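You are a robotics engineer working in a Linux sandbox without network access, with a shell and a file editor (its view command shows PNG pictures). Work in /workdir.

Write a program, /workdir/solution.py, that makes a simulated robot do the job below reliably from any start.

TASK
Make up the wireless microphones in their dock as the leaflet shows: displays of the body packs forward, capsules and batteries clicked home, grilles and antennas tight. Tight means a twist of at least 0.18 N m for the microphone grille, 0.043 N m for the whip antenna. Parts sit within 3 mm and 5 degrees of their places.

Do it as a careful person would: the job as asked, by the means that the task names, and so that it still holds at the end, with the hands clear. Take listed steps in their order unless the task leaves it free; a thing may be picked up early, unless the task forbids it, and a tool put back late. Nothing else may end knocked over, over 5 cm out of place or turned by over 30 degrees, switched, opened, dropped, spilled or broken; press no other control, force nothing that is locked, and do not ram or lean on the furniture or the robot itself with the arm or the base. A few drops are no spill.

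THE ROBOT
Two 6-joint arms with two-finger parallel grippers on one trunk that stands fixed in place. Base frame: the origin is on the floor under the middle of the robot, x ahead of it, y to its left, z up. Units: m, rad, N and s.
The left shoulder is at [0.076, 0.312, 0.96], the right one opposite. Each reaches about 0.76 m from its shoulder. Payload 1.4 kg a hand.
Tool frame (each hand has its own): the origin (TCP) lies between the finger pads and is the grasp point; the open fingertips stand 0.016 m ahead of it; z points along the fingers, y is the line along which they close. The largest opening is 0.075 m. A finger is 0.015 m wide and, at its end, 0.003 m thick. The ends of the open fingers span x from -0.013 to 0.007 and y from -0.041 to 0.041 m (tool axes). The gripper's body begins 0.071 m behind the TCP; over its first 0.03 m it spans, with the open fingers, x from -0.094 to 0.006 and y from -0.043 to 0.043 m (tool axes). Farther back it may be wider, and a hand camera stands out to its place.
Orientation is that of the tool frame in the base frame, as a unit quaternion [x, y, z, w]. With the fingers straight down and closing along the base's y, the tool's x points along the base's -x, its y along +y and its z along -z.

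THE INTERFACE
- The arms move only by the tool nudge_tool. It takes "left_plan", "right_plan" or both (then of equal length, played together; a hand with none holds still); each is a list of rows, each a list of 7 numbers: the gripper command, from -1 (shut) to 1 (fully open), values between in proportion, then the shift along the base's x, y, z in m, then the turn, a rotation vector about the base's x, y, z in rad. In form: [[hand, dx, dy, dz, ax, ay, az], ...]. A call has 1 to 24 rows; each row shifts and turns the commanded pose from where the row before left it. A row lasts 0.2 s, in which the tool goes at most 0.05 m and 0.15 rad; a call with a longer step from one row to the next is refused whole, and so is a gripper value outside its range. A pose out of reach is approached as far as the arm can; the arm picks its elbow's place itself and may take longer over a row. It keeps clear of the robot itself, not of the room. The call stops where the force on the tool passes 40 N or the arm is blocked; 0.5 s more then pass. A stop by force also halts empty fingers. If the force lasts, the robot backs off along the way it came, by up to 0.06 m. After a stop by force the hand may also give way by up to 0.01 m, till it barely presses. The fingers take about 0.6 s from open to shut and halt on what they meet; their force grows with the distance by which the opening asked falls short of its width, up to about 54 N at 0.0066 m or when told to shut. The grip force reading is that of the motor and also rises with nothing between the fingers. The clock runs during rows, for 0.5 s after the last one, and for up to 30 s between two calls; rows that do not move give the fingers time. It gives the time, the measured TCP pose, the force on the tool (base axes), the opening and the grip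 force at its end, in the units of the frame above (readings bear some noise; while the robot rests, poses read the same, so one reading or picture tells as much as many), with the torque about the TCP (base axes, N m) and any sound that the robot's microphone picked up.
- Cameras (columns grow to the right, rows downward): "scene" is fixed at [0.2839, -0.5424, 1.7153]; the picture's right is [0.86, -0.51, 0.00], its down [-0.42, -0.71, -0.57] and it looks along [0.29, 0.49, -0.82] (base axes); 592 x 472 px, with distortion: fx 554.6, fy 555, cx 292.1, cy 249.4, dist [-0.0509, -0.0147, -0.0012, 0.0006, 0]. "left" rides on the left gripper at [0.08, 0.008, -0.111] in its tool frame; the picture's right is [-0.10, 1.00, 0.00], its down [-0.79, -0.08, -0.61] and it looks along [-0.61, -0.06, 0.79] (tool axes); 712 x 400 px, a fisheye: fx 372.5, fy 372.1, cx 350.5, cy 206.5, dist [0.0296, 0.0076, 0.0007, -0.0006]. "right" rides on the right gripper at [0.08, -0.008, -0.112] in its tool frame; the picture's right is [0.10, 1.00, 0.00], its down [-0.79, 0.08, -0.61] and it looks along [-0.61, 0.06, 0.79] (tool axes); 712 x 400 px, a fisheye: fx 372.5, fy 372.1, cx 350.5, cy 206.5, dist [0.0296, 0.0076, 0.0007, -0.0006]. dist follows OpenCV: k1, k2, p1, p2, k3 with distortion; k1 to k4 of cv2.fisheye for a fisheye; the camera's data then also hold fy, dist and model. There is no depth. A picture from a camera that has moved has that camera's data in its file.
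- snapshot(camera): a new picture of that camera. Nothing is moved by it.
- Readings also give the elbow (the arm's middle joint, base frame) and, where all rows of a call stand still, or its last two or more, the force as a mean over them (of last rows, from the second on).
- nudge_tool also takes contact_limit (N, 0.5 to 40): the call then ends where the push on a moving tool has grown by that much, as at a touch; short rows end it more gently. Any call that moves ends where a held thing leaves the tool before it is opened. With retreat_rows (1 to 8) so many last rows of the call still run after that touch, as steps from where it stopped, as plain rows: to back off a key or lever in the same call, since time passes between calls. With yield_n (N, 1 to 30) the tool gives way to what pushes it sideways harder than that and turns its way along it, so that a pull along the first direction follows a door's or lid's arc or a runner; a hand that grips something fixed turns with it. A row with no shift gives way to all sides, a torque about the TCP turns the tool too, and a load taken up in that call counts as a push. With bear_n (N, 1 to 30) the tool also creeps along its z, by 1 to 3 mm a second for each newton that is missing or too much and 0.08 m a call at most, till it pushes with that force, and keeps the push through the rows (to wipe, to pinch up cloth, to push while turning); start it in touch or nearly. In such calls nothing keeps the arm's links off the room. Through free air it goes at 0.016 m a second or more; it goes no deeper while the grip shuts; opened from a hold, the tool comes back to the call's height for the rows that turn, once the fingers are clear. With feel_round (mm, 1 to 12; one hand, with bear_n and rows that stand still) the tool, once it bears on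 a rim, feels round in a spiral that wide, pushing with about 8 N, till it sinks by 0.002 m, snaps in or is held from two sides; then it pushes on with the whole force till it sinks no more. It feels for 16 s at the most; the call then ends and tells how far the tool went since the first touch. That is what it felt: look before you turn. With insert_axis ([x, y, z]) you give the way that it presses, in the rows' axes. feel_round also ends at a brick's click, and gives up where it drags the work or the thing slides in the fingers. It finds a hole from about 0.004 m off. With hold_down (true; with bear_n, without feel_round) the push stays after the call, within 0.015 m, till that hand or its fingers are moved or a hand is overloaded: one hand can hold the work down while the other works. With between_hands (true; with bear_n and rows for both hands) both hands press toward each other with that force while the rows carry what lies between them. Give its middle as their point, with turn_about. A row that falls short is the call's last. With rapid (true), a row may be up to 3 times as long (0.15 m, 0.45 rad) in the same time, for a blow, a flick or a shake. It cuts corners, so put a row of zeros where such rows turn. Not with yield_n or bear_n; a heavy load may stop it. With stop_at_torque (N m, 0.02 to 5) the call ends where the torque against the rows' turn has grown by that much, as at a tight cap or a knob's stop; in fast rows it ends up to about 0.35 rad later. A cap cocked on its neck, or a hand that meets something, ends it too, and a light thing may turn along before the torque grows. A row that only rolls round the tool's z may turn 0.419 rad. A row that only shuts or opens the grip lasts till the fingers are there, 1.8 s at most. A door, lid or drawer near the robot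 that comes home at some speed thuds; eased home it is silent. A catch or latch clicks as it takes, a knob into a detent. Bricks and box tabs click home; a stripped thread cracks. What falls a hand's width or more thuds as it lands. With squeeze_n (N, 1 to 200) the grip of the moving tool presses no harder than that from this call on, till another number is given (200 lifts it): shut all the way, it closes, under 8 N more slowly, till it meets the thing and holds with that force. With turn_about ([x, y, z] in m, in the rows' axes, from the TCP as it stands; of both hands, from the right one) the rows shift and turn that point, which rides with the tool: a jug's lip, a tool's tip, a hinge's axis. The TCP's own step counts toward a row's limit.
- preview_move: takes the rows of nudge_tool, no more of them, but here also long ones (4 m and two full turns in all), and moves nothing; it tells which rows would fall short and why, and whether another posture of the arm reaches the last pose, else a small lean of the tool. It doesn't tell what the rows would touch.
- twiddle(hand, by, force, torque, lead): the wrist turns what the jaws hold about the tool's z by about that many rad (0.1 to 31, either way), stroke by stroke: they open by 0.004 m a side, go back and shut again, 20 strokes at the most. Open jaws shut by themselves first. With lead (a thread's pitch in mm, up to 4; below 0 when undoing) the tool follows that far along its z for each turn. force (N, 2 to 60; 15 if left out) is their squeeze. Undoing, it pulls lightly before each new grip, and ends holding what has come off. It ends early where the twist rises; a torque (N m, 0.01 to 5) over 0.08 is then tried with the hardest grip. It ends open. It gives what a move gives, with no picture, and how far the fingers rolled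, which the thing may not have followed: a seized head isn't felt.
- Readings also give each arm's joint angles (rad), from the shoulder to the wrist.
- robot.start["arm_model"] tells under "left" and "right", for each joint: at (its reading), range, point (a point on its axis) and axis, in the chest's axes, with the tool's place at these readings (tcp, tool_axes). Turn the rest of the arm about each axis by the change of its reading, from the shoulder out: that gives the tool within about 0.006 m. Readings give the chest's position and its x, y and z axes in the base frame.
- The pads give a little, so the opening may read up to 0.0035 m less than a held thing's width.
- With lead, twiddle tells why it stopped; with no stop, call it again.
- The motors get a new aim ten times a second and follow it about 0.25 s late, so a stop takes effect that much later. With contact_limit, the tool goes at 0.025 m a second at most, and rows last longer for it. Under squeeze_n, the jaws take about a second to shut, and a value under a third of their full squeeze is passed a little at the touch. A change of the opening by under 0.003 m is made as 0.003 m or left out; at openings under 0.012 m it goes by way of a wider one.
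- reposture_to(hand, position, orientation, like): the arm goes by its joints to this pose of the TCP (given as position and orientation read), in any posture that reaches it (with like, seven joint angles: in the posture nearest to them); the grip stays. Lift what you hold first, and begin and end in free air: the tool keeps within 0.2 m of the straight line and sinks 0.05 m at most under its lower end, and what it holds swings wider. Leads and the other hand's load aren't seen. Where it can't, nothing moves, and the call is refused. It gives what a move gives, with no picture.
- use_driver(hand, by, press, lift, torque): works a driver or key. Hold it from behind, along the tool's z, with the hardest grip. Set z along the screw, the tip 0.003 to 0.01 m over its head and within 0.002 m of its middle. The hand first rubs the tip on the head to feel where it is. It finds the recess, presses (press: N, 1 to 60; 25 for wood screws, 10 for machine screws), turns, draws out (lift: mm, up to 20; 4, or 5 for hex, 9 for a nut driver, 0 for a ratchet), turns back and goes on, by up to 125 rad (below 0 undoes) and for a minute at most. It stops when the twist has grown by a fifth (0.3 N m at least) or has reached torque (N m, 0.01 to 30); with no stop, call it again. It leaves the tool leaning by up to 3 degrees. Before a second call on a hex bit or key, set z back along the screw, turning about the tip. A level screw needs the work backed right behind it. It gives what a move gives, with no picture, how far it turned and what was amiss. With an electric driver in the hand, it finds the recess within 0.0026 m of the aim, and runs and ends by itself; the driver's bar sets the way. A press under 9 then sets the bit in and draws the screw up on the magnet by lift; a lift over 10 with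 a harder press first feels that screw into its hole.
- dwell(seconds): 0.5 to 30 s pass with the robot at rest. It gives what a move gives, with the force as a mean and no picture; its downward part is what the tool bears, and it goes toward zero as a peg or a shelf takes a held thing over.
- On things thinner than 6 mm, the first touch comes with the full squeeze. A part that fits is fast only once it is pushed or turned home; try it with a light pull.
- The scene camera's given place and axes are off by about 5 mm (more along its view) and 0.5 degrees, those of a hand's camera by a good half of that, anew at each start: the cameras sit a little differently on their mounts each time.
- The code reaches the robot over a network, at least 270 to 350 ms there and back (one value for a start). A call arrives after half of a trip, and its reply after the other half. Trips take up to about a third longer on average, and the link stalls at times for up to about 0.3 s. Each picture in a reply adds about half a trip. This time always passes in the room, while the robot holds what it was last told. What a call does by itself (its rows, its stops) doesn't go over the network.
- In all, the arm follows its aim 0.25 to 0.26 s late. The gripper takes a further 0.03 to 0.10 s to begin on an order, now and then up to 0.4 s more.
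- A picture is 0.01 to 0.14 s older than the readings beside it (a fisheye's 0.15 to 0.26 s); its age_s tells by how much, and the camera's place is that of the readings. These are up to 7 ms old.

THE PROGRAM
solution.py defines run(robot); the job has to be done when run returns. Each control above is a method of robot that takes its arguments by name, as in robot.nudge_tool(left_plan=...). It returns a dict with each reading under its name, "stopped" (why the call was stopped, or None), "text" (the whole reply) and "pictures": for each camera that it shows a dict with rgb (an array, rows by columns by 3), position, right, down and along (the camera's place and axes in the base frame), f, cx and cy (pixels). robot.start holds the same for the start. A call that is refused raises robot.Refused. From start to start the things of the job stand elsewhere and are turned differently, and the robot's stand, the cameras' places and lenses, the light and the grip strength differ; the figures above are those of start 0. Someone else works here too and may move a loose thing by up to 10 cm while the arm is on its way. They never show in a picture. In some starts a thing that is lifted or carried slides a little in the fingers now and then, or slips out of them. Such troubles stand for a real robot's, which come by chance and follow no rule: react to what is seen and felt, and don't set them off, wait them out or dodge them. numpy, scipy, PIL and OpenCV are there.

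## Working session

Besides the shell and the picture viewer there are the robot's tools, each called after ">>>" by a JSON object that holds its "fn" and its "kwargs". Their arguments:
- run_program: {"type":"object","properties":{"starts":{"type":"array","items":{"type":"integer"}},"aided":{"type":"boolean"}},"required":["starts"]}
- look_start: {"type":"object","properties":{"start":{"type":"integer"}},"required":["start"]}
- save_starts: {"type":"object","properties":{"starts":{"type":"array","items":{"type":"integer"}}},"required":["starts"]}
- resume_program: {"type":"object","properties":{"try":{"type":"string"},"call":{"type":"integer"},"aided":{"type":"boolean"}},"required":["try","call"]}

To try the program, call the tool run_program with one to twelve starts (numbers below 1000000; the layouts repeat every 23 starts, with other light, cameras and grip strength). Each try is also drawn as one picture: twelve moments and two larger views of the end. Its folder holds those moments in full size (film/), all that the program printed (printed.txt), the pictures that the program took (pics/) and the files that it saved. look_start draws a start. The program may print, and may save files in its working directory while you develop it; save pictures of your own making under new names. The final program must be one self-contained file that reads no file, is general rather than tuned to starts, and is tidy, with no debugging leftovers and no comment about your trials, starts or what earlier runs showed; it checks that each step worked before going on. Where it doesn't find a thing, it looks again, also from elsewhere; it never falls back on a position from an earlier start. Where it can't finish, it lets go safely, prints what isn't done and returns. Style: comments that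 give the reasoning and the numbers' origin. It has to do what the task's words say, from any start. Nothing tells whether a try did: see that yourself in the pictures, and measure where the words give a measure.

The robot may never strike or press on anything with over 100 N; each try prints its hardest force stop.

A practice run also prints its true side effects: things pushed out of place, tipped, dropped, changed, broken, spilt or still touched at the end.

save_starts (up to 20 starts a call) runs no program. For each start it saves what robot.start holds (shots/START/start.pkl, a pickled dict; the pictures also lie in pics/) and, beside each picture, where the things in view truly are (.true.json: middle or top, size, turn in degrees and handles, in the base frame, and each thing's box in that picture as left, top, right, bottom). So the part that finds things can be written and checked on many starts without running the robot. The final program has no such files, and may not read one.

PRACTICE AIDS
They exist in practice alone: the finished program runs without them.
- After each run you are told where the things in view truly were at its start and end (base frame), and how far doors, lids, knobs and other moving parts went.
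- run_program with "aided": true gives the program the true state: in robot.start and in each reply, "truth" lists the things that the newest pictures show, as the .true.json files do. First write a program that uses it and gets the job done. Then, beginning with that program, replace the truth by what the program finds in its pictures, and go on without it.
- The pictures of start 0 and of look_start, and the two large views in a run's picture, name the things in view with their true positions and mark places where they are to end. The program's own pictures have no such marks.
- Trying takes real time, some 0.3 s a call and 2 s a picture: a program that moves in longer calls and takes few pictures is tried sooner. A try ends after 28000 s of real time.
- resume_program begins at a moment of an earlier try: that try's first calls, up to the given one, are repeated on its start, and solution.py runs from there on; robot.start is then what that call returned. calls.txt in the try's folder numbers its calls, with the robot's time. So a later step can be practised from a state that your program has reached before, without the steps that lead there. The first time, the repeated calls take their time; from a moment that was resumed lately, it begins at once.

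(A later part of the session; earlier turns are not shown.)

View /workdir/view/a.png

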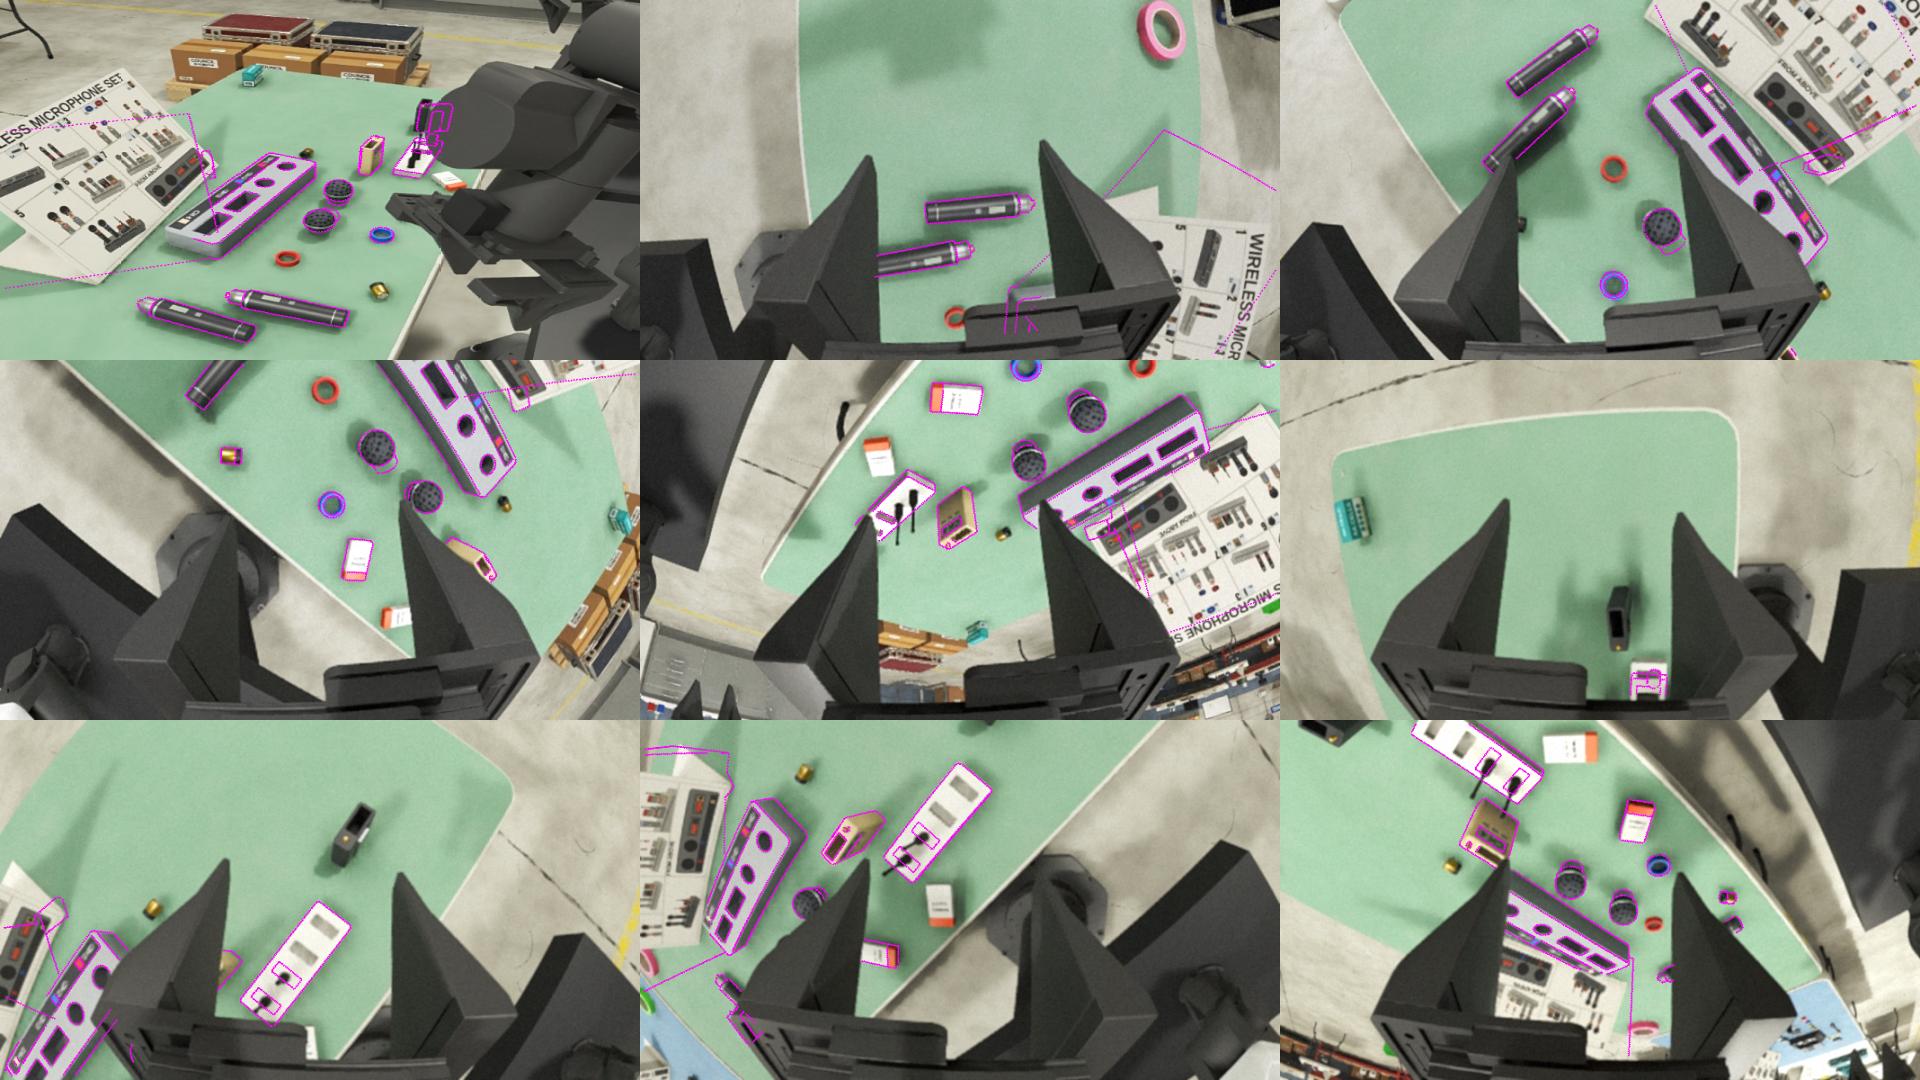

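```bash
cd /workdir && cat > dev/t18.py <<'E'
from fnd import *
import collections
np.set_printoptions(precision=2)
D=collections.defaultdict(list); TB=[]
World.find=lambda *a:[]
for n in (23,24,25,26,27,28,30,31,32,33,34):
    r=Replay(n); w=World(r); things_from_truth(w,r.truth)
    for t in w.things: t.shake(2)
    for k,o in enumerate(r.out):
        r.now=o
        for a,l in zip(w.arms,o['lean']): a.take(o['reply']); a.lean=l
        arm={a.side:a for a in w.arms}.get(o['camera']); seen=w.look(arm)
        if not arm: continue
        cv=Canvas(w.view); bodies=[(t.shape,t.T) for t in w.things]
        w.hide_robot(cv,arm.camera)
        depth,col,own=render(w.view,bodies,cv.pixels,shaded=False); H=cv.depth.shape
        free=(cv.depth>0).ravel()
        for i,t in enumerate(w.things):
            if t in seen and seen[t][0]>10 and seen[t][1]>.7:
                for j,s in enumerate(t.shape.solids):
                    m=((own==i)&(col==s.colour).all(1)&free).reshape(H).astype(np.uint8); m=cv2.erode(m,np.ones((2,2),np.uint8))>0
                    D[t.name,j].append(np.c_[cv.tints[m],cv.table[m]])
                m=(own==i).reshape(H); ring=cv.grown(np.nonzero(own==i)[0],8)&~cv.grown(np.nonzero(own>=0)[0],2)&(cv.depth>0)
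                TB.append(np.c_[cv.tints[ring],cv.table[ring]])
pickle.dump((dict(D),TB),open('/tmp/cols.pkl','wb'))
for k,v in sorted(D.items()):
    v=np.vstack(v)
    if len(v)>200:
        m=np.median(v,0); g=m[2]-(m[0]+m[1])/3; rgb=np.exp([g+m[0],g,g+m[1]])-10
        print('%-12s %d n=%6d rgb %s  r%s b%s l%s table<4: %.2f'%(*k,len(v),rgb.round().astype(int),*np.percentile(v[:,:3],[10,50,90],axis=0).T,(v[:,3]<4).mean()))
v=np.vstack(TB); print('around',np.percentile(v,[1,3,10,50,90,97],axis=0).T,(v[:,3]<7).mean())
for lo in np.arange(3.6,5.2,.2):
    u=v[(v[:,2]>lo)&(v[:,2]<lo+.2)&(v[:,0]<-.12)]
    if len(u)>50: print('%.1f'%lo,len(u),np.percentile(u[:,0],[5,50,95]),np.percentile(u[:,1],[5,50,95]),np.percentile(u[:,3],[50,90]))
E
python3 dev/t18.py
```

```text
Traceback (most recent call last):
  File "/workdir/dev/t18.py", line 12, in <module>
    arm={a.side:a for a in w.arms}.get(o['camera']); seen=w.look(arm)
                                                          ~~~~~~^^^^^
  File "/tmp/all.py", line 1212, in look
    self.register(canvas, camera, things)
    ~~~~~~~~~~~~~^^^^^^^^^^^^^^^^^^^^^^^^
  File "/tmp/all.py", line 1246, in register
    self.hide_robot(canvas, camera)
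    ~~~~~~~~~~~~~~~^^^^^^^^^^^^^^^^
  File "/tmp/all.py", line 1306, in hide_robot
    hand = [canvas.covered(*body)[0] for body in arm.bodies()]
            ~~~~~~~~~~~~~~^^^^^^^
  File "/tmp/all.py", line 780, in covered
    depth, colour, _ = render(self.view, [(shape, T)], self.pixels[near], shaded=False)
                       ~~~~~~^^^^^^^^^^^^^^^^^^^^^^^^^^^^^^^^^^^^^^^^^^^^^^^^^^^^^^^^^^
  File "/tmp/all.py", line 457, in render
    rays, eye = view.rays(pixels), view.eye
                ~~~~~~~~~^^^^^^^^
  File "/tmp/all.py", line 438, in rays
    xy = cv2.undistortPoints(xy[:, None], np.eye(3), self.dist)[:, 0]
         ~~~~~~~~~~~~~~~~~~~^^^^^^^^^^^^^^^^^^^^^^^^^^^^^^^^^^^
cv2.error: OpenCV(4.12.0) /io/opencv/modules/calib3d/src/undistort.dispatch.cpp:347: error: (-215:Assertion failed) CV_IS_MAT(_src) && CV_IS_MAT(_dst) && (_src->rows == 1 || _src->cols == 1) && (_dst->rows == 1 || _dst->cols == 1) && _src->cols + _src->rows - 1 == _dst->rows + _dst->cols - 1 && (CV_MAT_TYPE(_src->type) == CV_32FC2 || CV_MAT_TYPE(_src->type) == CV_64FC2) && (CV_MAT_TYPE(_dst->type) == CV_32FC2 || CV_MAT_TYPE(_dst->type) == CV_64FC2) in function 'cvUndistortPointsInternal'
```

```bash
cd /workdir && python3 - <<'E'
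import sys; sys.path.insert(0,'dev')
from ed import *
edit('src/c_vision.py',
('''def render(view, bodies, pixels, shaded=True):
    """Depth, colour and owner at these pixels for a list of (shape, pose). An unknown colour is nan."""
    rays, eye = view.rays(pixels), view.eye
''','''def render(eye, rays, bodies):
    """Depth, colour and owner along these rays for a list of (shape, pose). An unknown colour is nan."""
'''),
('[:, None] ** shaded','[:, None]'),
('render(view, bodies, beside))','render(view.eye, view.rays(beside), bodies))'),
('''            xy = cv2.undistortPoints(xy[:, None], np.eye(3), self.dist)[:, 0]
''','''            xy = cv2.undistortPoints(xy[:, None], np.eye(3), self.dist)[:, 0] if len(xy) else xy
'''),
('''        return ((pixels > border) & (pixels < self.size - 1 - border)).all(-1)''','''        within = (pixels > border) & (pixels < self.size - 1 - border)
        return within[..., 0] & within[..., 1]'''),
('''    def on_level(self, pixels, z):
        rays = self.rays(pixels)
''','''    def on_level(self, rays, z):
'''))
edit('src/e_world.py',('render(view, others + arm.bodies(q[k]), pixels)[0]','render(view.eye, unit(points - view.eye), others + arm.bodies(q[k]))[0]'))
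edit('src/e_sight.py',('render(view, [(t.shape, t.T) for t in things], pixels)[2]','render(view.eye, unit(points - view.eye), [(t.shape, t.T) for t in things])[2]'),
('''        self.hide_robot(canvas, camera)
        dabs =''','''        self.hide_robot(canvas, camera)
        dabs ='''))
edit('src/c_vision2.py',
('''        self.pixels = np.stack(np.meshgrid(*map(np.arange, view.size)), -1).reshape(-1, 2)
        self.rays = view.rays(self.pixels)
''','''
    @cached_property
    def sights(self):
        """Each pixel's ray in the camera's own axes, which stay true while its pose is fitted."""
        return self.view.rays(np.stack(np.meshgrid(*map(np.arange, self.view.size)), -1)) @ self.view.T[:3, :3]

    def rays(self, at):
        return self.sights[at] @ self.view.T[:3, :3].T
'''),
('''        to_centre = centre - self.view.eye
        along = self.rays @ to_centre
''','''        to_centre = place(inverse(self.view.T), centre)
        along = self.sights @ to_centre
'''),
('''with its depth and colour there."""''','''with its depth there."""'''),
('''        depth, colour, _ = render(self.view, [(shape, T)], self.pixels[near], shaded=False)
''','''        depth = render(self.view.eye, self.rays(near), [(shape, T)])[0]
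'''),
('return near[front], depth[front], colour[front]','return near[front], depth[front]'),
('at, depth, _ = self.covered','at, depth = self.covered'),
('self.view.on_level(self.pixels, TABLE_Z)','self.view.on_level(self.rays(slice(None)), TABLE_Z)'),
('self.view.on_level(2 * np.c_[columns, rows],','self.view.on_level(self.view.rays(2 * np.c_[columns, rows]),'))
edit('dev/t18.py',('depth,col,own=render(w.view,bodies,cv.pixels,shaded=False)','depth,col,own=render(w.view.eye,cv.rays(slice(None)),bodies)'),
('(col==s.colour).all(1)','(np.abs(unit(col)-unit(s.colour)).max(1)<1e-9)&(col[:,1]<=s.colour[1]+1e-6)&(col[:,1]>s.colour[1]*.55)'))
E
grep -n "render(" src/*.py dev/dbg.py | cut -c1-120; python3 dev/t18.py
```

```text
src/c_vision.py:81:def render(eye, rays, bodies):
src/c_vision.py:129:        depth, colour, seen = (a.reshape(4, len(points), *a.shape[1:]) for a in render(view.eye, vie
src/c_vision2.py:97:        depth = render(self.view.eye, self.rays(near), [(shape, T)])[0]
src/e_sight.py:122:        area *= render(view.eye, unit(points - view.eye), [(t.shape, t.T) for t in things])[2] == own
src/e_world.py:122:                depth = render(view.eye, unit(points - view.eye), others + arm.bodies(q[k]))[0]
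antenna      0 n= 11043 rgb [38 38 35]  r[-0.22 -0.    0.06] b[-0.19 -0.08 -0.02] l[3.39 3.85 4.58] table<4: 0.15
antenna      1 n= 11043 rgb [38 38 35]  r[-0.22 -0.    0.06] b[-0.19 -0.08 -0.02] l[3.39 3.85 4.58] table<4: 0.15
antenna      2 n= 11043 rgb [38 38 35]  r[-0.22 -0.    0.06] b[-0.19 -0.08 -0.02] l[3.39 3.85 4.58] table<4: 0.15
battery      0 n= 55130 rgb [207 207 204]  r[-0.04 -0.    0.04] b[-0.08 -0.02  0.  ] l[5.04 5.38 5.48] table<4: 0.01
battery      1 n= 16080 rgb [215 112  75]  r[0.38 0.61 0.82] b[-0.45 -0.36 -0.23] l[4.34 4.89 5.02] table<4: 0.00
beige pack   0 n= 31659 rgb [145 133  98]  r[0.03 0.08 0.13] b[-0.34 -0.28 -0.17] l[4.5  4.9  5.29] table<4: 0.00
beige pack   1 n=   385 rgb [153 129  76]  r[0.07 0.16 0.25] b[-0.76 -0.48 -0.31] l[4.4  4.83 5.13] table<4: 0.00
beige pack   2 n=  5156 rgb [69 55 38]  r[0.13 0.19 0.27] b[-0.4  -0.3  -0.23] l[3.61 4.14 4.61] table<4: 0.00
beige pack   3 n=  1276 rgb [83 92 72]  r[-0.14 -0.1  -0.04] b[-0.26 -0.22 -0.19] l[4.13 4.52 4.87] table<4: 0.32
beige pack   4 n=  4185 rgb [74 90 78]  r[-0.25 -0.18 -0.02] b[-0.19 -0.13 -0.07] l[4.28 4.5  4.74] table<4: 0.74
black pack   0 n= 33420 rgb [44 49 45]  r[-0.18 -0.09  0.01] b[-0.15 -0.07  0.  ] l[3.63 4.02 4.43] table<4: 0.35
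black pack   1 n=   454 rgb [106  89  50]  r[0.08 0.16 0.23] b[-0.66 -0.51 -0.32] l[4.11 4.48 4.91] table<4: 0.00
black pack   2 n=  7564 rgb [11 11 11]  r[-0.05  0.    0.05] b[-0.06  0.    0.06] l[2.57 3.03 3.64] table<4: 0.01
black pack   3 n=  1003 rgb [77 89 71]  r[-0.17 -0.13 -0.09] b[-0.26 -0.2  -0.15] l[4.28 4.49 4.83] table<4: 0.76
black pack   4 n=  4033 rgb [75 91 77]  r[-0.24 -0.17 -0.05] b[-0.18 -0.15 -0.04] l[4.21 4.51 4.77] table<4: 0.77
blue ring    0 n=  8760 rgb [ 64 108 178]  r[-0.63 -0.46 -0.33] b[0.32 0.46 0.61] l[4.16 4.77 4.93] table<4: 0.00
blue ring    1 n= 10121 rgb [60 81 82]  r[-0.65 -0.26 -0.18] b[-0.19  0.01  0.71] l[4.   4.43 4.57] table<4: 0.44
capsule      0 n=  5863 rgb [52 54 47]  r[-0.19 -0.04  0.08] b[-0.28 -0.11 -0.01] l[3.51 4.11 4.46] table<4: 0.26
capsule      1 n= 11389 rgb [132 113  47]  r[0.02 0.14 0.23] b[-1.02 -0.76 -0.45] l[4.08 4.6  5.06] table<4: 0.00
capsule      2 n=   543 rgb [90 91 70]  r[-0.12 -0.01  0.08] b[-0.44 -0.24 -0.16] l[4.28 4.53 4.88] table<4: 0.09
dock         0 n=387919 rgb [162 167 167]  r[-0.11 -0.03  0.02] b[-0.06  0.    0.03] l[4.23 5.16 5.25] table<4: 0.08
dock         1 n= 87981 rgb [77 77 78]  r[-0.05 -0.    0.05] b[-0.03  0.02  0.06] l[4.29 4.47 4.91] table<4: 0.00
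dock         2 n= 67319 rgb [46 47 49]  r[-0.06 -0.01  0.03] b[-0.02  0.03  0.07] l[3.77 4.05 4.54] table<4: 0.00
dock         3 n= 67319 rgb [46 47 49]  r[-0.06 -0.01  0.03] b[-0.02  0.03  0.07] l[3.77 4.05 4.54] table<4: 0.00
dock         4 n= 67319 rgb [46 47 49]  r[-0.06 -0.01  0.03] b[-0.02  0.03  0.07] l[3.77 4.05 4.54] table<4: 0.00
dock         5 n= 67319 rgb [46 47 49]  r[-0.06 -0.01  0.03] b[-0.02  0.03  0.07] l[3.77 4.05 4.54] table<4: 0.00
dock         6 n=  2057 rgb [194  72  67]  r[0.6  0.91 1.12] b[-0.1  -0.06 -0.02] l[4.59 4.69 4.85] table<4: 0.00
dock         7 n=  1699 rgb [ 71 118 194]  r[-0.59 -0.45 -0.29] b[0.36 0.47 0.58] l[4.76 4.86 4.94] table<4: 0.00
dock         8 n=  1898 rgb [212 197 169]  r[0.03 0.07 0.1 ] b[-0.18 -0.15 -0.1 ] l[5.14 5.31 5.37] table<4: 0.00
grille       0 n= 66293 rgb [59 62 65]  r[-0.09 -0.04  0.01] b[-0.04  0.05  0.09] l[3.95 4.28 4.52] table<4: 0.06
grille       1 n=  3621 rgb [54 66 57]  r[-0.24 -0.18 -0.12] b[-0.18 -0.13 -0.08] l[4.04 4.23 4.37] table<4: 0.97
handle       0 n=135744 rgb [66 68 67]  r[-0.1  -0.02  0.03] b[-0.09 -0.01  0.02] l[3.92 4.34 4.86] table<4: 0.09
handle       1 n= 10158 rgb [141 144 139]  r[-0.13 -0.02  0.02] b[-0.13 -0.04  0.01] l[4.53 5.02 5.29] table<4: 0.14
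handle       2 n=   401 rgb [140 141  98]  r[-0.1  -0.    0.08] b[-0.5  -0.34 -0.2 ] l[4.67 4.9  5.07] table<4: 0.03
holder       0 n=105484 rgb [202 202 197]  r[-0.04 -0.    0.03] b[-0.07 -0.03 -0.  ] l[5.11 5.35 5.46] table<4: 0.02
holder       1 n= 13219 rgb [135 134 126]  r[-0.02  0.01  0.06] b[-0.1  -0.06 -0.03] l[4.61 4.95 5.1 ] table<4: 0.00
holder       2 n= 13219 rgb [135 134 126]  r[-0.02  0.01  0.06] b[-0.1  -0.06 -0.03] l[4.61 4.95 5.1 ] table<4: 0.00
red ring     0 n=  7032 rgb [178  71  60]  r[0.5  0.84 1.1 ] b[-0.23 -0.15 -0.08] l[4.   4.62 4.83] table<4: 0.00
red ring     1 n=  7957 rgb [82 75 60]  r[-0.22  0.08  1.21] b[-0.23 -0.19 -0.13] l[3.91 4.41 4.56] table<4: 0.38
around [[-0.33 -0.32 -0.3  -0.24 -0.18 -0.13]
 [-0.28 -0.26 -0.23 -0.18 -0.14 -0.11]
 [ 4.23  4.36  4.49  4.86  5.06  5.11]
 [ 0.    0.    0.    0.03  0.28  4.62]] 0.9722415883340831
3.6 299 [-0.25 -0.22 -0.14] [-0.24 -0.18 -0.14] [3.31 4.71]
3.8 733 [-0.26 -0.23 -0.15] [-0.2  -0.15 -0.11] [0.13 0.6 ]
4.0 2467 [-0.25 -0.22 -0.15] [-0.21 -0.15 -0.12] [0.04 0.2 ]
4.2 17375 [-0.27 -0.21 -0.16] [-0.21 -0.16 -0.12] [0.03 0.24]
4.4 89976 [-0.3  -0.24 -0.18] [-0.25 -0.19 -0.14] [0.05 0.25]
4.6 129232 [-0.32 -0.27 -0.21] [-0.27 -0.21 -0.16] [0.06 0.31]
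4.8 188612 [-0.31 -0.24 -0.18] [-0.24 -0.18 -0.14] [0.03 0.19]
5.0 135767 [-0.28 -0.21 -0.16] [-0.21 -0.16 -0.12] [0.01 0.08]
```

```bash
cd /workdir && python3 - <<'E'
import sys; sys.path.insert(0,'dev')
from ed import *
edit('src/b_shapes.py',
("GOLD, HOLE = (175, 135, 35), (30, 30, 32)","GOLD, HOLE = (165, 140, 58), (42, 43, 45)"),
("(165, 170, 182), creases","(166, 171, 175), creases"),("(58, 58, 64))]","(75, 75, 77))]"),
("(215, 65, 60)), (-46, (65, 115, 220)), (112, (210, 195, 165))","(195, 72, 67)), (-46, (70, 118, 195)), (112, (212, 197, 169))"),
('''HOLDER = Shape('holder', [block(84.3, 28.2, 4, 0, 15.7, (225, 223, 220), creases=True)]
               + [patch((x - 8, x + 8), (-19, 19), 15.7, (130, 130, 125), trust=0.5) for x in (18, 62)])
''','''HOLDER = Shape('holder', [block(84.3, 28.2, 4, 0, 15.7, (208, 208, 203), creases=True)], mottled=True)
'''),
("(55, 55, 62))","(70, 73, 73))"),("(150, 155, 160))","(155, 160, 155))"),
("(200, 45, 35)), spot(13.5, 11.8, (90, 70, 55)","(205, 75, 62)), spot(13.5, 11.8, (90, 80, 62)"),
("(45, 100, 210)), spot(13.5, 11.8, (45, 80, 110)","(68, 118, 200)), spot(13.5, 11.8, (58, 85, 95)"),
("(45, 45, 48))","(50, 53, 49))"),("(140, 150, 135)","(125, 130, 110)"),
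("(50, 50, 56), rounding","(62, 65, 69), rounding"),("(85, 115, 95)","(82, 102, 87)"),
("(2.7, 44)], (15, 15, 15), tapered=True), tube(2, 44, 84, (15, 15, 15))","(2.7, 44)], BLACK, tapered=True), tube(2, 44, 84, BLACK)"),
("tube(2.8, 84, 90, (15, 15, 15))","tube(2.8, 84, 90, BLACK)"),
("GOLD, HOLE = (165, 140, 58), (42, 43, 45)","GOLD, HOLE, BLACK = (165, 140, 58), (42, 43, 45), (30, 31, 29)"),
("(225, 222, 218))","(215, 215, 211))"),("(240, 85, 45)","(230, 108, 70)"),
("(125, 150, 115)","(122, 138, 108)"),("(105, 115, 110)","(110, 132, 116)"),
("(42, 42, 42)), body_pack('beige pack', (205, 170, 120))","(50, 56, 52)), body_pack('beige pack', (192, 174, 128))"),
('''    def __init__(self, name, solids):
        self.name, self.solids = name, solids
''','''    """A `mottled` shape shows many other colours besides those of its solids."""

    def __init__(self, name, solids, mottled=False):
        self.name, self.solids, self.mottled = name, solids, mottled
'''),
("ANTENNA_HOLES = shift(np.array([(-62, 0, 4), (-22, 0, 4)]) * MM)  # in the holder","ANTENNA_HOLES = shift(np.array([-62, -22, 22, 62]) * MM, 0, 4 * MM)  # in the holder, whichever way round it is"),
("if shape is BATTERY else across","if shape in (BATTERY, HOLDER) else across"))
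between('src/e_sight.py','# The leaflet is an A3','STOCK =','''# The leaflet is an A3 card that leans back by 28 degrees over a flat foot; its face looks along -y.
PAPER = (200, 197, 188)
LEAFLET = Shape('leaflet', [Solid([(x, y + back, z) for x in (-210, 210) for y, z in ((0, 0), (140, 263)) for back in (0, 2)],
                                  PAPER, tapered=True), brick((-210, 210), (0, 193), (0, 1), PAPER)], mottled=True)
''')
between('src/c_vision2.py','def misfit','def table_in','''def hue_miss(tints, hue, least, most):
    """The squared distance of seen hues from one that may be washed out or deepened by these factors."""
    r, b = tints[..., 0], tints[..., 1]
    deep = np.clip((r * hue[..., 0] + b * hue[..., 1]) / (hue[..., 0] ** 2 + hue[..., 1] ** 2 + 1e-9), least, most)
    return (r - deep * hue[..., 0]) ** 2 + (b - deep * hue[..., 1]) ** 2


def misfit(tints, expected):
    """How badly seen tints fit expected ones, in squared spreads. The spreads are those of the parts in many pictures."""
    light = tints[..., 2] - expected[..., 2]
    return (hue_miss(tints, expected, 0.6, 1.35) / (0.06 + 0.06 * np.hypot(expected[..., 0], expected[..., 1])) ** 2
            + (np.maximum(np.abs(light + 0.15) - 0.55, 0) / 0.2) ** 2)


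''')
between('src/c_vision2.py','    shade = usual','@cache','''    shade = np.maximum(np.abs(usual[2] - tints[..., 2] - 0.25) - 0.5, 0)
    return tints, hue_miss(tints, own, 0.85, 1.5) / 0.027 ** 2 + (shade / 0.1) ** 2


''')
edit('src/c_vision2.py',("since a bright exposure washes it out. Shade deepens it.","since a bright exposure washes it out."),
('''    normals, colours = unit(normals[picked]), np.array([s.colour for s in solids])[owner[picked]]
    outside = np.ones(len(points), bool)
''','''    normals, colours = unit(normals[picked]), np.array([s.colour for s in solids])[owner[picked]]
    outside = np.array([s.trust == 1 for s in solids])[owner[picked]]  # holes and bright metal have no colour to rely on
'''),
('''            colours[depth < 0.2 * MM] = solid.colour
''','''            colours[depth < 0.2 * MM] = solid.colour
            outside &= (depth > 0.2 * MM) | (solid.trust == 1)
'''),
('''        """Let anything pass beyond this outline of the table (x and y of its corners)."""''','''        """Leave out what lies beyond the table, given points (x, y) that outline it."""'''),
('self.misfit.flat[~inside(outline, on_level)] = 0','self.depth.flat[~inside(outline, on_level, -0.01)] = 0'),
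('''        own = misfit(self.tints[at], tints)
        evidence = np.sum(shown * np.clip((self.misfit[at] - own) / 4, -1.2, 1), 1)
        match = np.sum(shown * (own < np.minimum(self.table[at], UNEXPLAINED)), 1) / (shown.sum(1) + 1e-6)
''','''        own = misfit(self.tints[at], tints)
        evidence = np.sum(shown * self.gain(at, np.minimum(own, 5 if shape.mottled else 9)), 1)
        match = np.sum(shown * (own < np.minimum(self.table[at], UNEXPLAINED)), 1) / (shown.sum(1) + 1e-6)
'''),
('''    def gain(self, at, expected):
        return np.clip((self.misfit[at] - misfit(self.tints[at], expected)) / 4, -1.2, 1)
''','''    def gain(self, at, own):
        """The evidence in each pixel for a thing that has this misfit there."""
        return np.clip((self.misfit[at] - own) / 4, -1, 1)
'''),
('[self.gain(coarse, hue) > 0.5 for hue','[self.gain(coarse, misfit(self.tints[coarse], hue)) > 0.5 for hue'),
('''        distance = np.linalg.norm(sight, axis=-1)
        return points, np.maximum(np.sum(normals * sight, -1), 0) * self.view.focal.prod() / distance ** 3, distance, tints''',
'''        distance, facing = np.sqrt(np.einsum('pnd,pnd->pn', sight, sight)), np.einsum('pnd,pnd->pn', normals, sight)
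        return points, np.maximum(facing, 0) * self.view.focal.prod() / distance ** 3, distance, tints'''))
edit('src/e_sight.py',('canvas.gain(at, tints)','canvas.gain(at, misfit(canvas.tints[at], tints))'),
('''        self.grain = np.inf  # of the sharpest picture in which its colours were matched
''','''        self.grain = np.inf  # of the last picture in which its colours were matched
        self.fell = False
'''),
('''        places += [(0.85, canvas.search(shape, rest, allowed, self.rng), None) for rest in FALLS.get(shape, [])]
''','''        places += [(1.0 if thing.fell else 0.8, canvas.search(shape, rest, allowed, self.rng), None)
                   for rest in FALLS.get(shape, []) if thing.fell or shape is BATTERY]
'''),
('''            return inside(outline, xy, -0.05) & (np.linalg.norm(xy - thing.middle[:2], axis=1) < near)
''','''            reached = np.hypot(xy[:, 0], np.abs(xy[:, 1]) - 0.3) < REACH + 2 * shape.radius
            return reached & inside(outline, xy, -0.05) & (np.linalg.norm(xy - thing.middle[:2], axis=1) < near)
'''),
('if shown > 0.5 and match > 0.6 and','if shown > (0.25 if shape is LEAFLET else 0.5) and match > (0.45 if shape.mottled else 0.6) and'),
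('CELL = 0.01\n','REACH, CELL = 0.82, 0.01\n'),
('''            seen = {**seen, **self.fit(view, camera, found)}
''','''            seen = {**seen, **self.fit(view, camera, found)}
            for thing in found:
                if seen[thing][1] < 0.5:
                    self.forget(thing)
'''),
('''            if thing is None:
                return found
''','''            if thing is None:
                break
'''),
('''t.shape.radius * 2 + thing.shape.radius}
''','''t.shape.radius * 2 + thing.shape.radius}
        return found, doubted
'''),
('''            found = self.find(canvas, camera, doubted)
''','''            found, unmatched = self.find(canvas, camera, doubted)
'''),
('''            for thing in found:
                if seen[thing][1] < 0.5:
''','''            for thing in found + unmatched:
                if seen[thing][1] < 0.45:
'''))
edit('dev/t18.py',('World.find=lambda *a:[]','World.find=lambda *a:([],[])'))
E
python3 dev/fnd.py -v 26 | cut -c1-420
```

```text
0 scene 19.2s lost ['holder', 'black pack', 'beige pack', 'capsule', 'antenna', 'battery', 'antenna', 'battery'] | off ['dock 1 yaw+180', 'capsule 7 tilt0/90'] | poor ['dock 174/0.45']
1 left 21.3s lost ['holder', 'beige pack', 'capsule', 'antenna', 'battery', 'battery', 'black pack'] | off ['dock 1 yaw+180', 'capsule 7 tilt0/90', 'antenna 414 tilt90/0'] | poor ['dock 56/0.41']
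2 left 26.0s lost ['holder', 'beige pack', 'antenna', 'battery', 'battery', 'black pack', 'antenna'] | off ['capsule 7 tilt0/90'] | poor []
3 left 28.1s lost ['holder', 'antenna', 'black pack', 'antenna'] | off ['capsule 7 tilt0/90'] | poor []
4 left 29.3s lost ['antenna', 'black pack', 'antenna'] | off ['capsule 7 tilt0/90', 'holder 1 yaw-180'] | poor []
5 right 30.2s lost ['antenna', 'antenna'] | off ['capsule 7 tilt0/90', 'holder 1 yaw-180'] | poor []
6 right 31.5s lost ['antenna', 'antenna'] | off ['capsule 7 tilt0/90', 'holder 0 yaw+180'] | poor ['battery 30/0.54']
7 right 32.6s lost ['antenna', 'antenna'] | off ['capsule 7 tilt0/90', 'holder 0 yaw+180'] | poor []
8 right 34.1s lost ['antenna', 'antenna'] | off ['holder 0 yaw+180'] | poor []
26 34s rms 0.8 lost ['antenna', 'antenna'] off ['holder 0 yaw+180']
```

View /workdir/view/a.png

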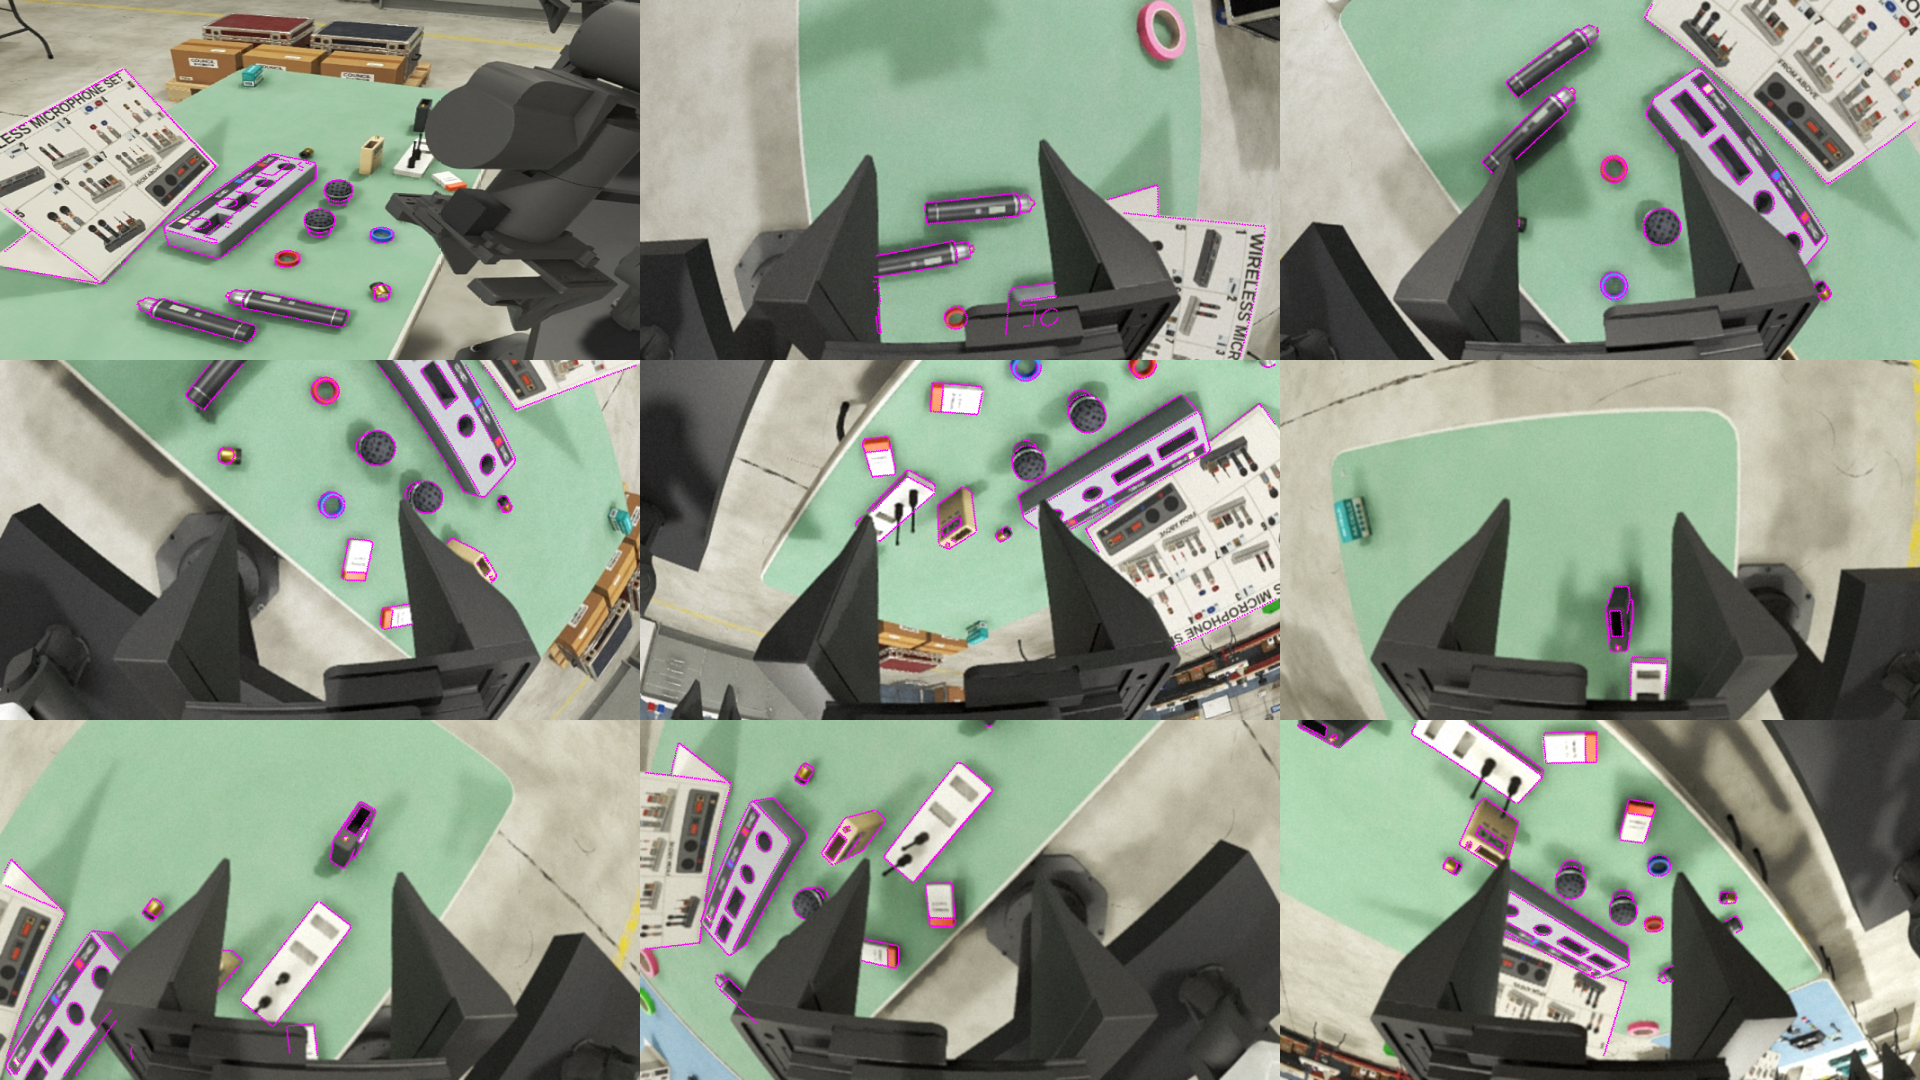

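```bash
cd /workdir && python3 - <<'E'
import sys; sys.path.insert(0,'dev')
from ed import *
edit('src/b_shapes.py',
('''    Only on large pale things do the `creases` between two faces show well enough to be used.
''','''    Only on large pale things do the `creases` between two faces show well enough to be used. The colour of
    a `vague` one can't be relied on: bright metal mirrors the table, and a hole shows what is behind it.
'''),
('flat=False, creases=False, tapered=False):','flat=False, creases=False, tapered=False, vague=False):'),
('self.rounding, self.tapered = np.array(rounding) * MM, tapered','self.rounding, self.tapered, self.vague = np.array(rounding) * MM, tapered, vague'),
('(90, 80, 62), trust=0.5','(90, 80, 62), trust=0.5, vague=True'),('(58, 85, 95), trust=0.5','(58, 85, 95), trust=0.5, vague=True'),
('(125, 130, 110), trust=0.5','(125, 130, 110), trust=0.5, vague=True'),('trust=0.3)','trust=0.3, vague=True)'),('trust=0.4)','trust=0.4, vague=True)'),
('(110, 132, 116), trust=0.5','(110, 132, 116), trust=0.5, vague=True'),
('''    return Shape('finger', [Solid(tip + kink, HAND_COLOUR), Solid(kink + root, HAND_COLOUR, trust=0),
                            brick((-94, 5 if sign > 0 else -45), (-sign * 5, sign * 25), (-72, -60), HAND_COLOUR, trust=0)])
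''','''    slide = brick((-94, 5 if sign > 0 else -45), (-sign * 5, sign * 25), (-72, -60), HAND_COLOUR, trust=0)
    rack = brick((-20, 5) if sign > 0 else (-94, -70), (-sign * 44, -sign * 5), (-72, -60), HAND_COLOUR, trust=0)
    return Shape('finger', [Solid(tip + kink, HAND_COLOUR), Solid(kink + root, HAND_COLOUR, trust=0), slide, rack])
'''))
edit('src/c_vision2.py',("np.array([s.trust == 1 for s in solids])[owner[picked]]  # holes and bright metal have no colour to rely on","np.array([not s.vague for s in solids])[owner[picked]]"),
("(solid.trust == 1)","(not solid.vague)"),
('''        """Let a known thing account for its pixels."""
        at, depth = self.covered(shape, T)
        self.depth.flat[at] = depth
        self.misfit[self.grown(at, 2)] = 0
''','''        """Let a known thing account for its pixels; the holder only for pale ones, since things stand in it."""
        at, depth = self.covered(shape, T)
        self.depth.flat[at] = depth
        self.misfit[self.grown(at, 2) & ((shape is not HOLDER) | (self.tints[..., 2] > 4.4))] = 0
'''))
between('src/e_sight.py','    def offers(','    def settle','''    def guesses(self, canvas, thing, outline):
        """Likely poses of a thing, as (odds, poses, parent). One that isn't lost is sought only round its place."""
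        shape, near = thing.shape, np.inf if thing in self.lost else thing.shape.radius

        def allowed(xy):
            reached = np.hypot(xy[:, 0], np.abs(xy[:, 1]) - 0.3) < REACH + 2 * shape.radius
            return reached & inside(outline, xy, -0.05) & (np.linalg.norm(xy - thing.middle[:2], axis=1) < near)

        rests = [(1.0, rest) for rest in RESTS.get(shape, [UPRIGHT])]
        rests += [(1.0 if thing.fell else 0.8, rest) for rest in FALLS.get(shape, []) if thing.fell or shape is BATTERY]
        guesses = [(odds, canvas.search(shape, rest, allowed, self.rng), None) for odds, rest in rests]
        for holder in self.all(HOLDER) if shape is ANTENNA else []:
            holes = holder.T @ ANTENNA_HOLES
            guesses.append((1.5, holes[allowed(holes[:, :2, 3])], holder))
        return guesses

    def best_offer(self, canvas, sought):
        """Of the guesses for each thing, the one with most evidence that the picture bears out, or None."""
        offers = []
        for thing, guesses in sought.items():
            shape = thing.shape
            for odds, poses, parent in guesses:
                area = canvas.dabs(shape, poses, 400)[1].sum(1)
                # Much of the tall leaflet stands against the floor, where nothing can be told.
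                offers += [(odds * evidence, thing, T, parent)
                           for T, size, evidence, shown, match in zip(poses, area, *canvas.rate(shape, poses))
                           if shown > (0.25 if shape is LEAFLET else 0.5) and match > (0.45 if shape.mottled else 0.6)
                           and evidence > max(0.25 * size * shown, 20)]
        offers.sort(key=lambda offer: -offer[0])
        return next((offer for offer in offers if canvas.stands_free(offer[1].shape, offer[2]) > 0.7), None)

    def find(self, canvas, camera, doubted):
        """Look for lost and doubted things. Gives those that got a new pose, and the doubted that got no match.

        The thing with most evidence goes first and takes its pixels from the others.
        """
        view, outline, found = canvas.view, CELLS[self.bare][:, :2], []
        self.hide_robot(canvas, camera)
        canvas.keep_to(outline)
        for thing in self.things:
            if thing not in doubted:
                canvas.paint(thing.shape, thing.T)
        for thing in list(doubted):
            _, shown, match = canvas.rate(thing.shape, thing.T[None])
            if shown < 0.5:
                doubted.remove(thing)
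                canvas.paint(thing.shape, thing.T)
            elif match < 0.3:
                doubted.remove(thing)
                self.forget(thing)
        for large in (True, False):
            sought = {t: self.guesses(canvas, t, outline) for t in doubted + self.lost if (t.shape in LARGE) == large}
            while offer := self.best_offer(canvas, sought):
                evidence, thing, T, parent = offer
                if thing in self.lost or not (same_pose(thing.shape, T, thing.T)
                                              or canvas.rate(thing.shape, thing.T[None])[0] > evidence):
                    self.settle(view, camera, thing, T, parent)
                    found.append(thing)
                thing.grain, doubted = view.grain(thing.middle), [t for t in doubted if t is not thing]
                canvas.paint(thing.shape, thing.T)
                del sought[thing]
        return found, doubted

''')
edit('src/e_sight.py',("STOCK = [LEAFLET, DOCK, HOLDER, RED_RING,","LARGE = [LEAFLET, DOCK, HOLDER]\nSTOCK = LARGE + [RED_RING,"))
edit('dev/fnd.py',("            if abs(y)>4: flag+=' yaw%+.0f'%y\n        if t.shape is HANDLE","            if t.shape is HOLDER: y=(y+90)%180-90\n            if abs(y)>4: flag+=' yaw%+.0f'%y\n        if t.shape is HANDLE"))
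E
export OPENBLAS_NUM_THREADS=1; (python3 dev/fnd.py 23 24 25 26 27 28 > /tmp/o1 2>&1 & python3 dev/fnd.py 30 31 32 33 34 > /tmp/o2 2>&1; wait); cat /tmp/o1 /tmp/o2 | cut -c1-300
```

```text
23 8s rms 0.8 lost [] off []
24 16s rms 1.5 lost ['leaflet', 'beige pack'] off ['handle 4']
25 8s rms 2.5 lost ['antenna'] off ['dock 28', 'beige pack 3', 'red ring 3', 'handle 123 yaw-37']
26 11s rms 1.0 lost ['antenna'] off []
27 10s rms 0.8 lost ['antenna', 'red ring'] off []
28 8s rms 2.4 lost ['antenna', 'antenna'] off ['handle 8 yaw-179']
30 8s rms 0.5 lost [] off []
numpy/_core/fromnumeric.py:3860: RuntimeWarning: Mean of empty slice.
  return _methods._mean(a, axis=axis, dtype=dtype,
numpy/_core/_methods.py:144: RuntimeWarning: invalid value encountered in scalar divide
  ret = ret.dtype.type(ret / rcount)
31 10s rms nan lost ['antenna', 'antenna', 'leaflet', 'beige pack', 'capsule'] off ['dock 68', 'handle 20', 'red ring 22', 'holder 54', 'black pack 57', 'handle 82', 'grille 68', 'battery 69 tilt0/90', 'capsule 55', 'battery 58', 'grille 75', 'blue ring 70']
32 13s rms 0.8 lost [] off []
33 11s rms 2.2 lost [] off ['handle 7 yaw+179']
34 7s rms 1.0 lost [] off []
```

```bash
cd /workdir; export OPENBLAS_NUM_THREADS=1
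python3 dev/fnd.py -v 31 2>&1 | cut -c1-330
```

```text
numpy/_core/fromnumeric.py:3860: RuntimeWarning: Mean of empty slice.
  return _methods._mean(a, axis=axis, dtype=dtype,
numpy/_core/_methods.py:144: RuntimeWarning: invalid value encountered in scalar divide
  ret = ret.dtype.type(ret / rcount)
0 scene 2.6s lost ['holder', 'capsule', 'antenna', 'capsule', 'antenna'] | off ['black pack 4 yaw+6'] | poor []
1 left 3.3s lost ['holder', 'capsule', 'capsule', 'antenna', 'antenna'] | off ['black pack 4 yaw+6'] | poor []
2 left 3.8s lost ['holder', 'capsule', 'capsule', 'antenna', 'antenna'] | off ['black pack 0 yaw+6'] | poor []
3 left 4.3s lost ['holder', 'capsule', 'antenna', 'antenna'] | off [] | poor []
4 left 5.1s lost ['antenna', 'antenna'] | off [] | poor []
5 right 5.7s lost ['antenna', 'antenna', 'black pack'] | off [] | poor []
6 right 7.0s lost ['antenna', 'antenna', 'leaflet', 'beige pack', 'battery', 'battery'] | off ['holder 74 yaw-5', 'black pack 75 yaw-5'] | poor ['dock 174/0.18', 'handle 8/0.19', 'grille 8/0.00']
7 right 9.4s lost ['antenna', 'antenna', 'leaflet', 'beige pack', 'battery'] | off ['dock 84', 'holder 72', 'black pack 73', 'handle 98', 'grille 87', 'battery 84 tilt0/90', 'capsule 75', 'capsule 82'] | poor []
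8 right 10.8s lost ['antenna', 'antenna', 'leaflet', 'beige pack', 'capsule'] | off ['dock 68', 'handle 20', 'red ring 22', 'holder 54', 'black pack 57', 'handle 82', 'grille 68', 'battery 69 tilt0/90', 'capsule 55', 'battery 58', 'grille 75', 'blue ring 70'] | poor ['handle 15/0.13', 'red ring 6/0.00']
31 11s rms nan lost ['antenna', 'antenna', 'leaflet', 'beige pack', 'capsule'] off ['dock 68', 'handle 20', 'red ring 22', 'holder 54', 'black pack 57', 'handle 82', 'grille 68', 'battery 69 tilt0/90', 'capsule 55', 'battery 58', 'grille 75', 'blue ring 70']
```

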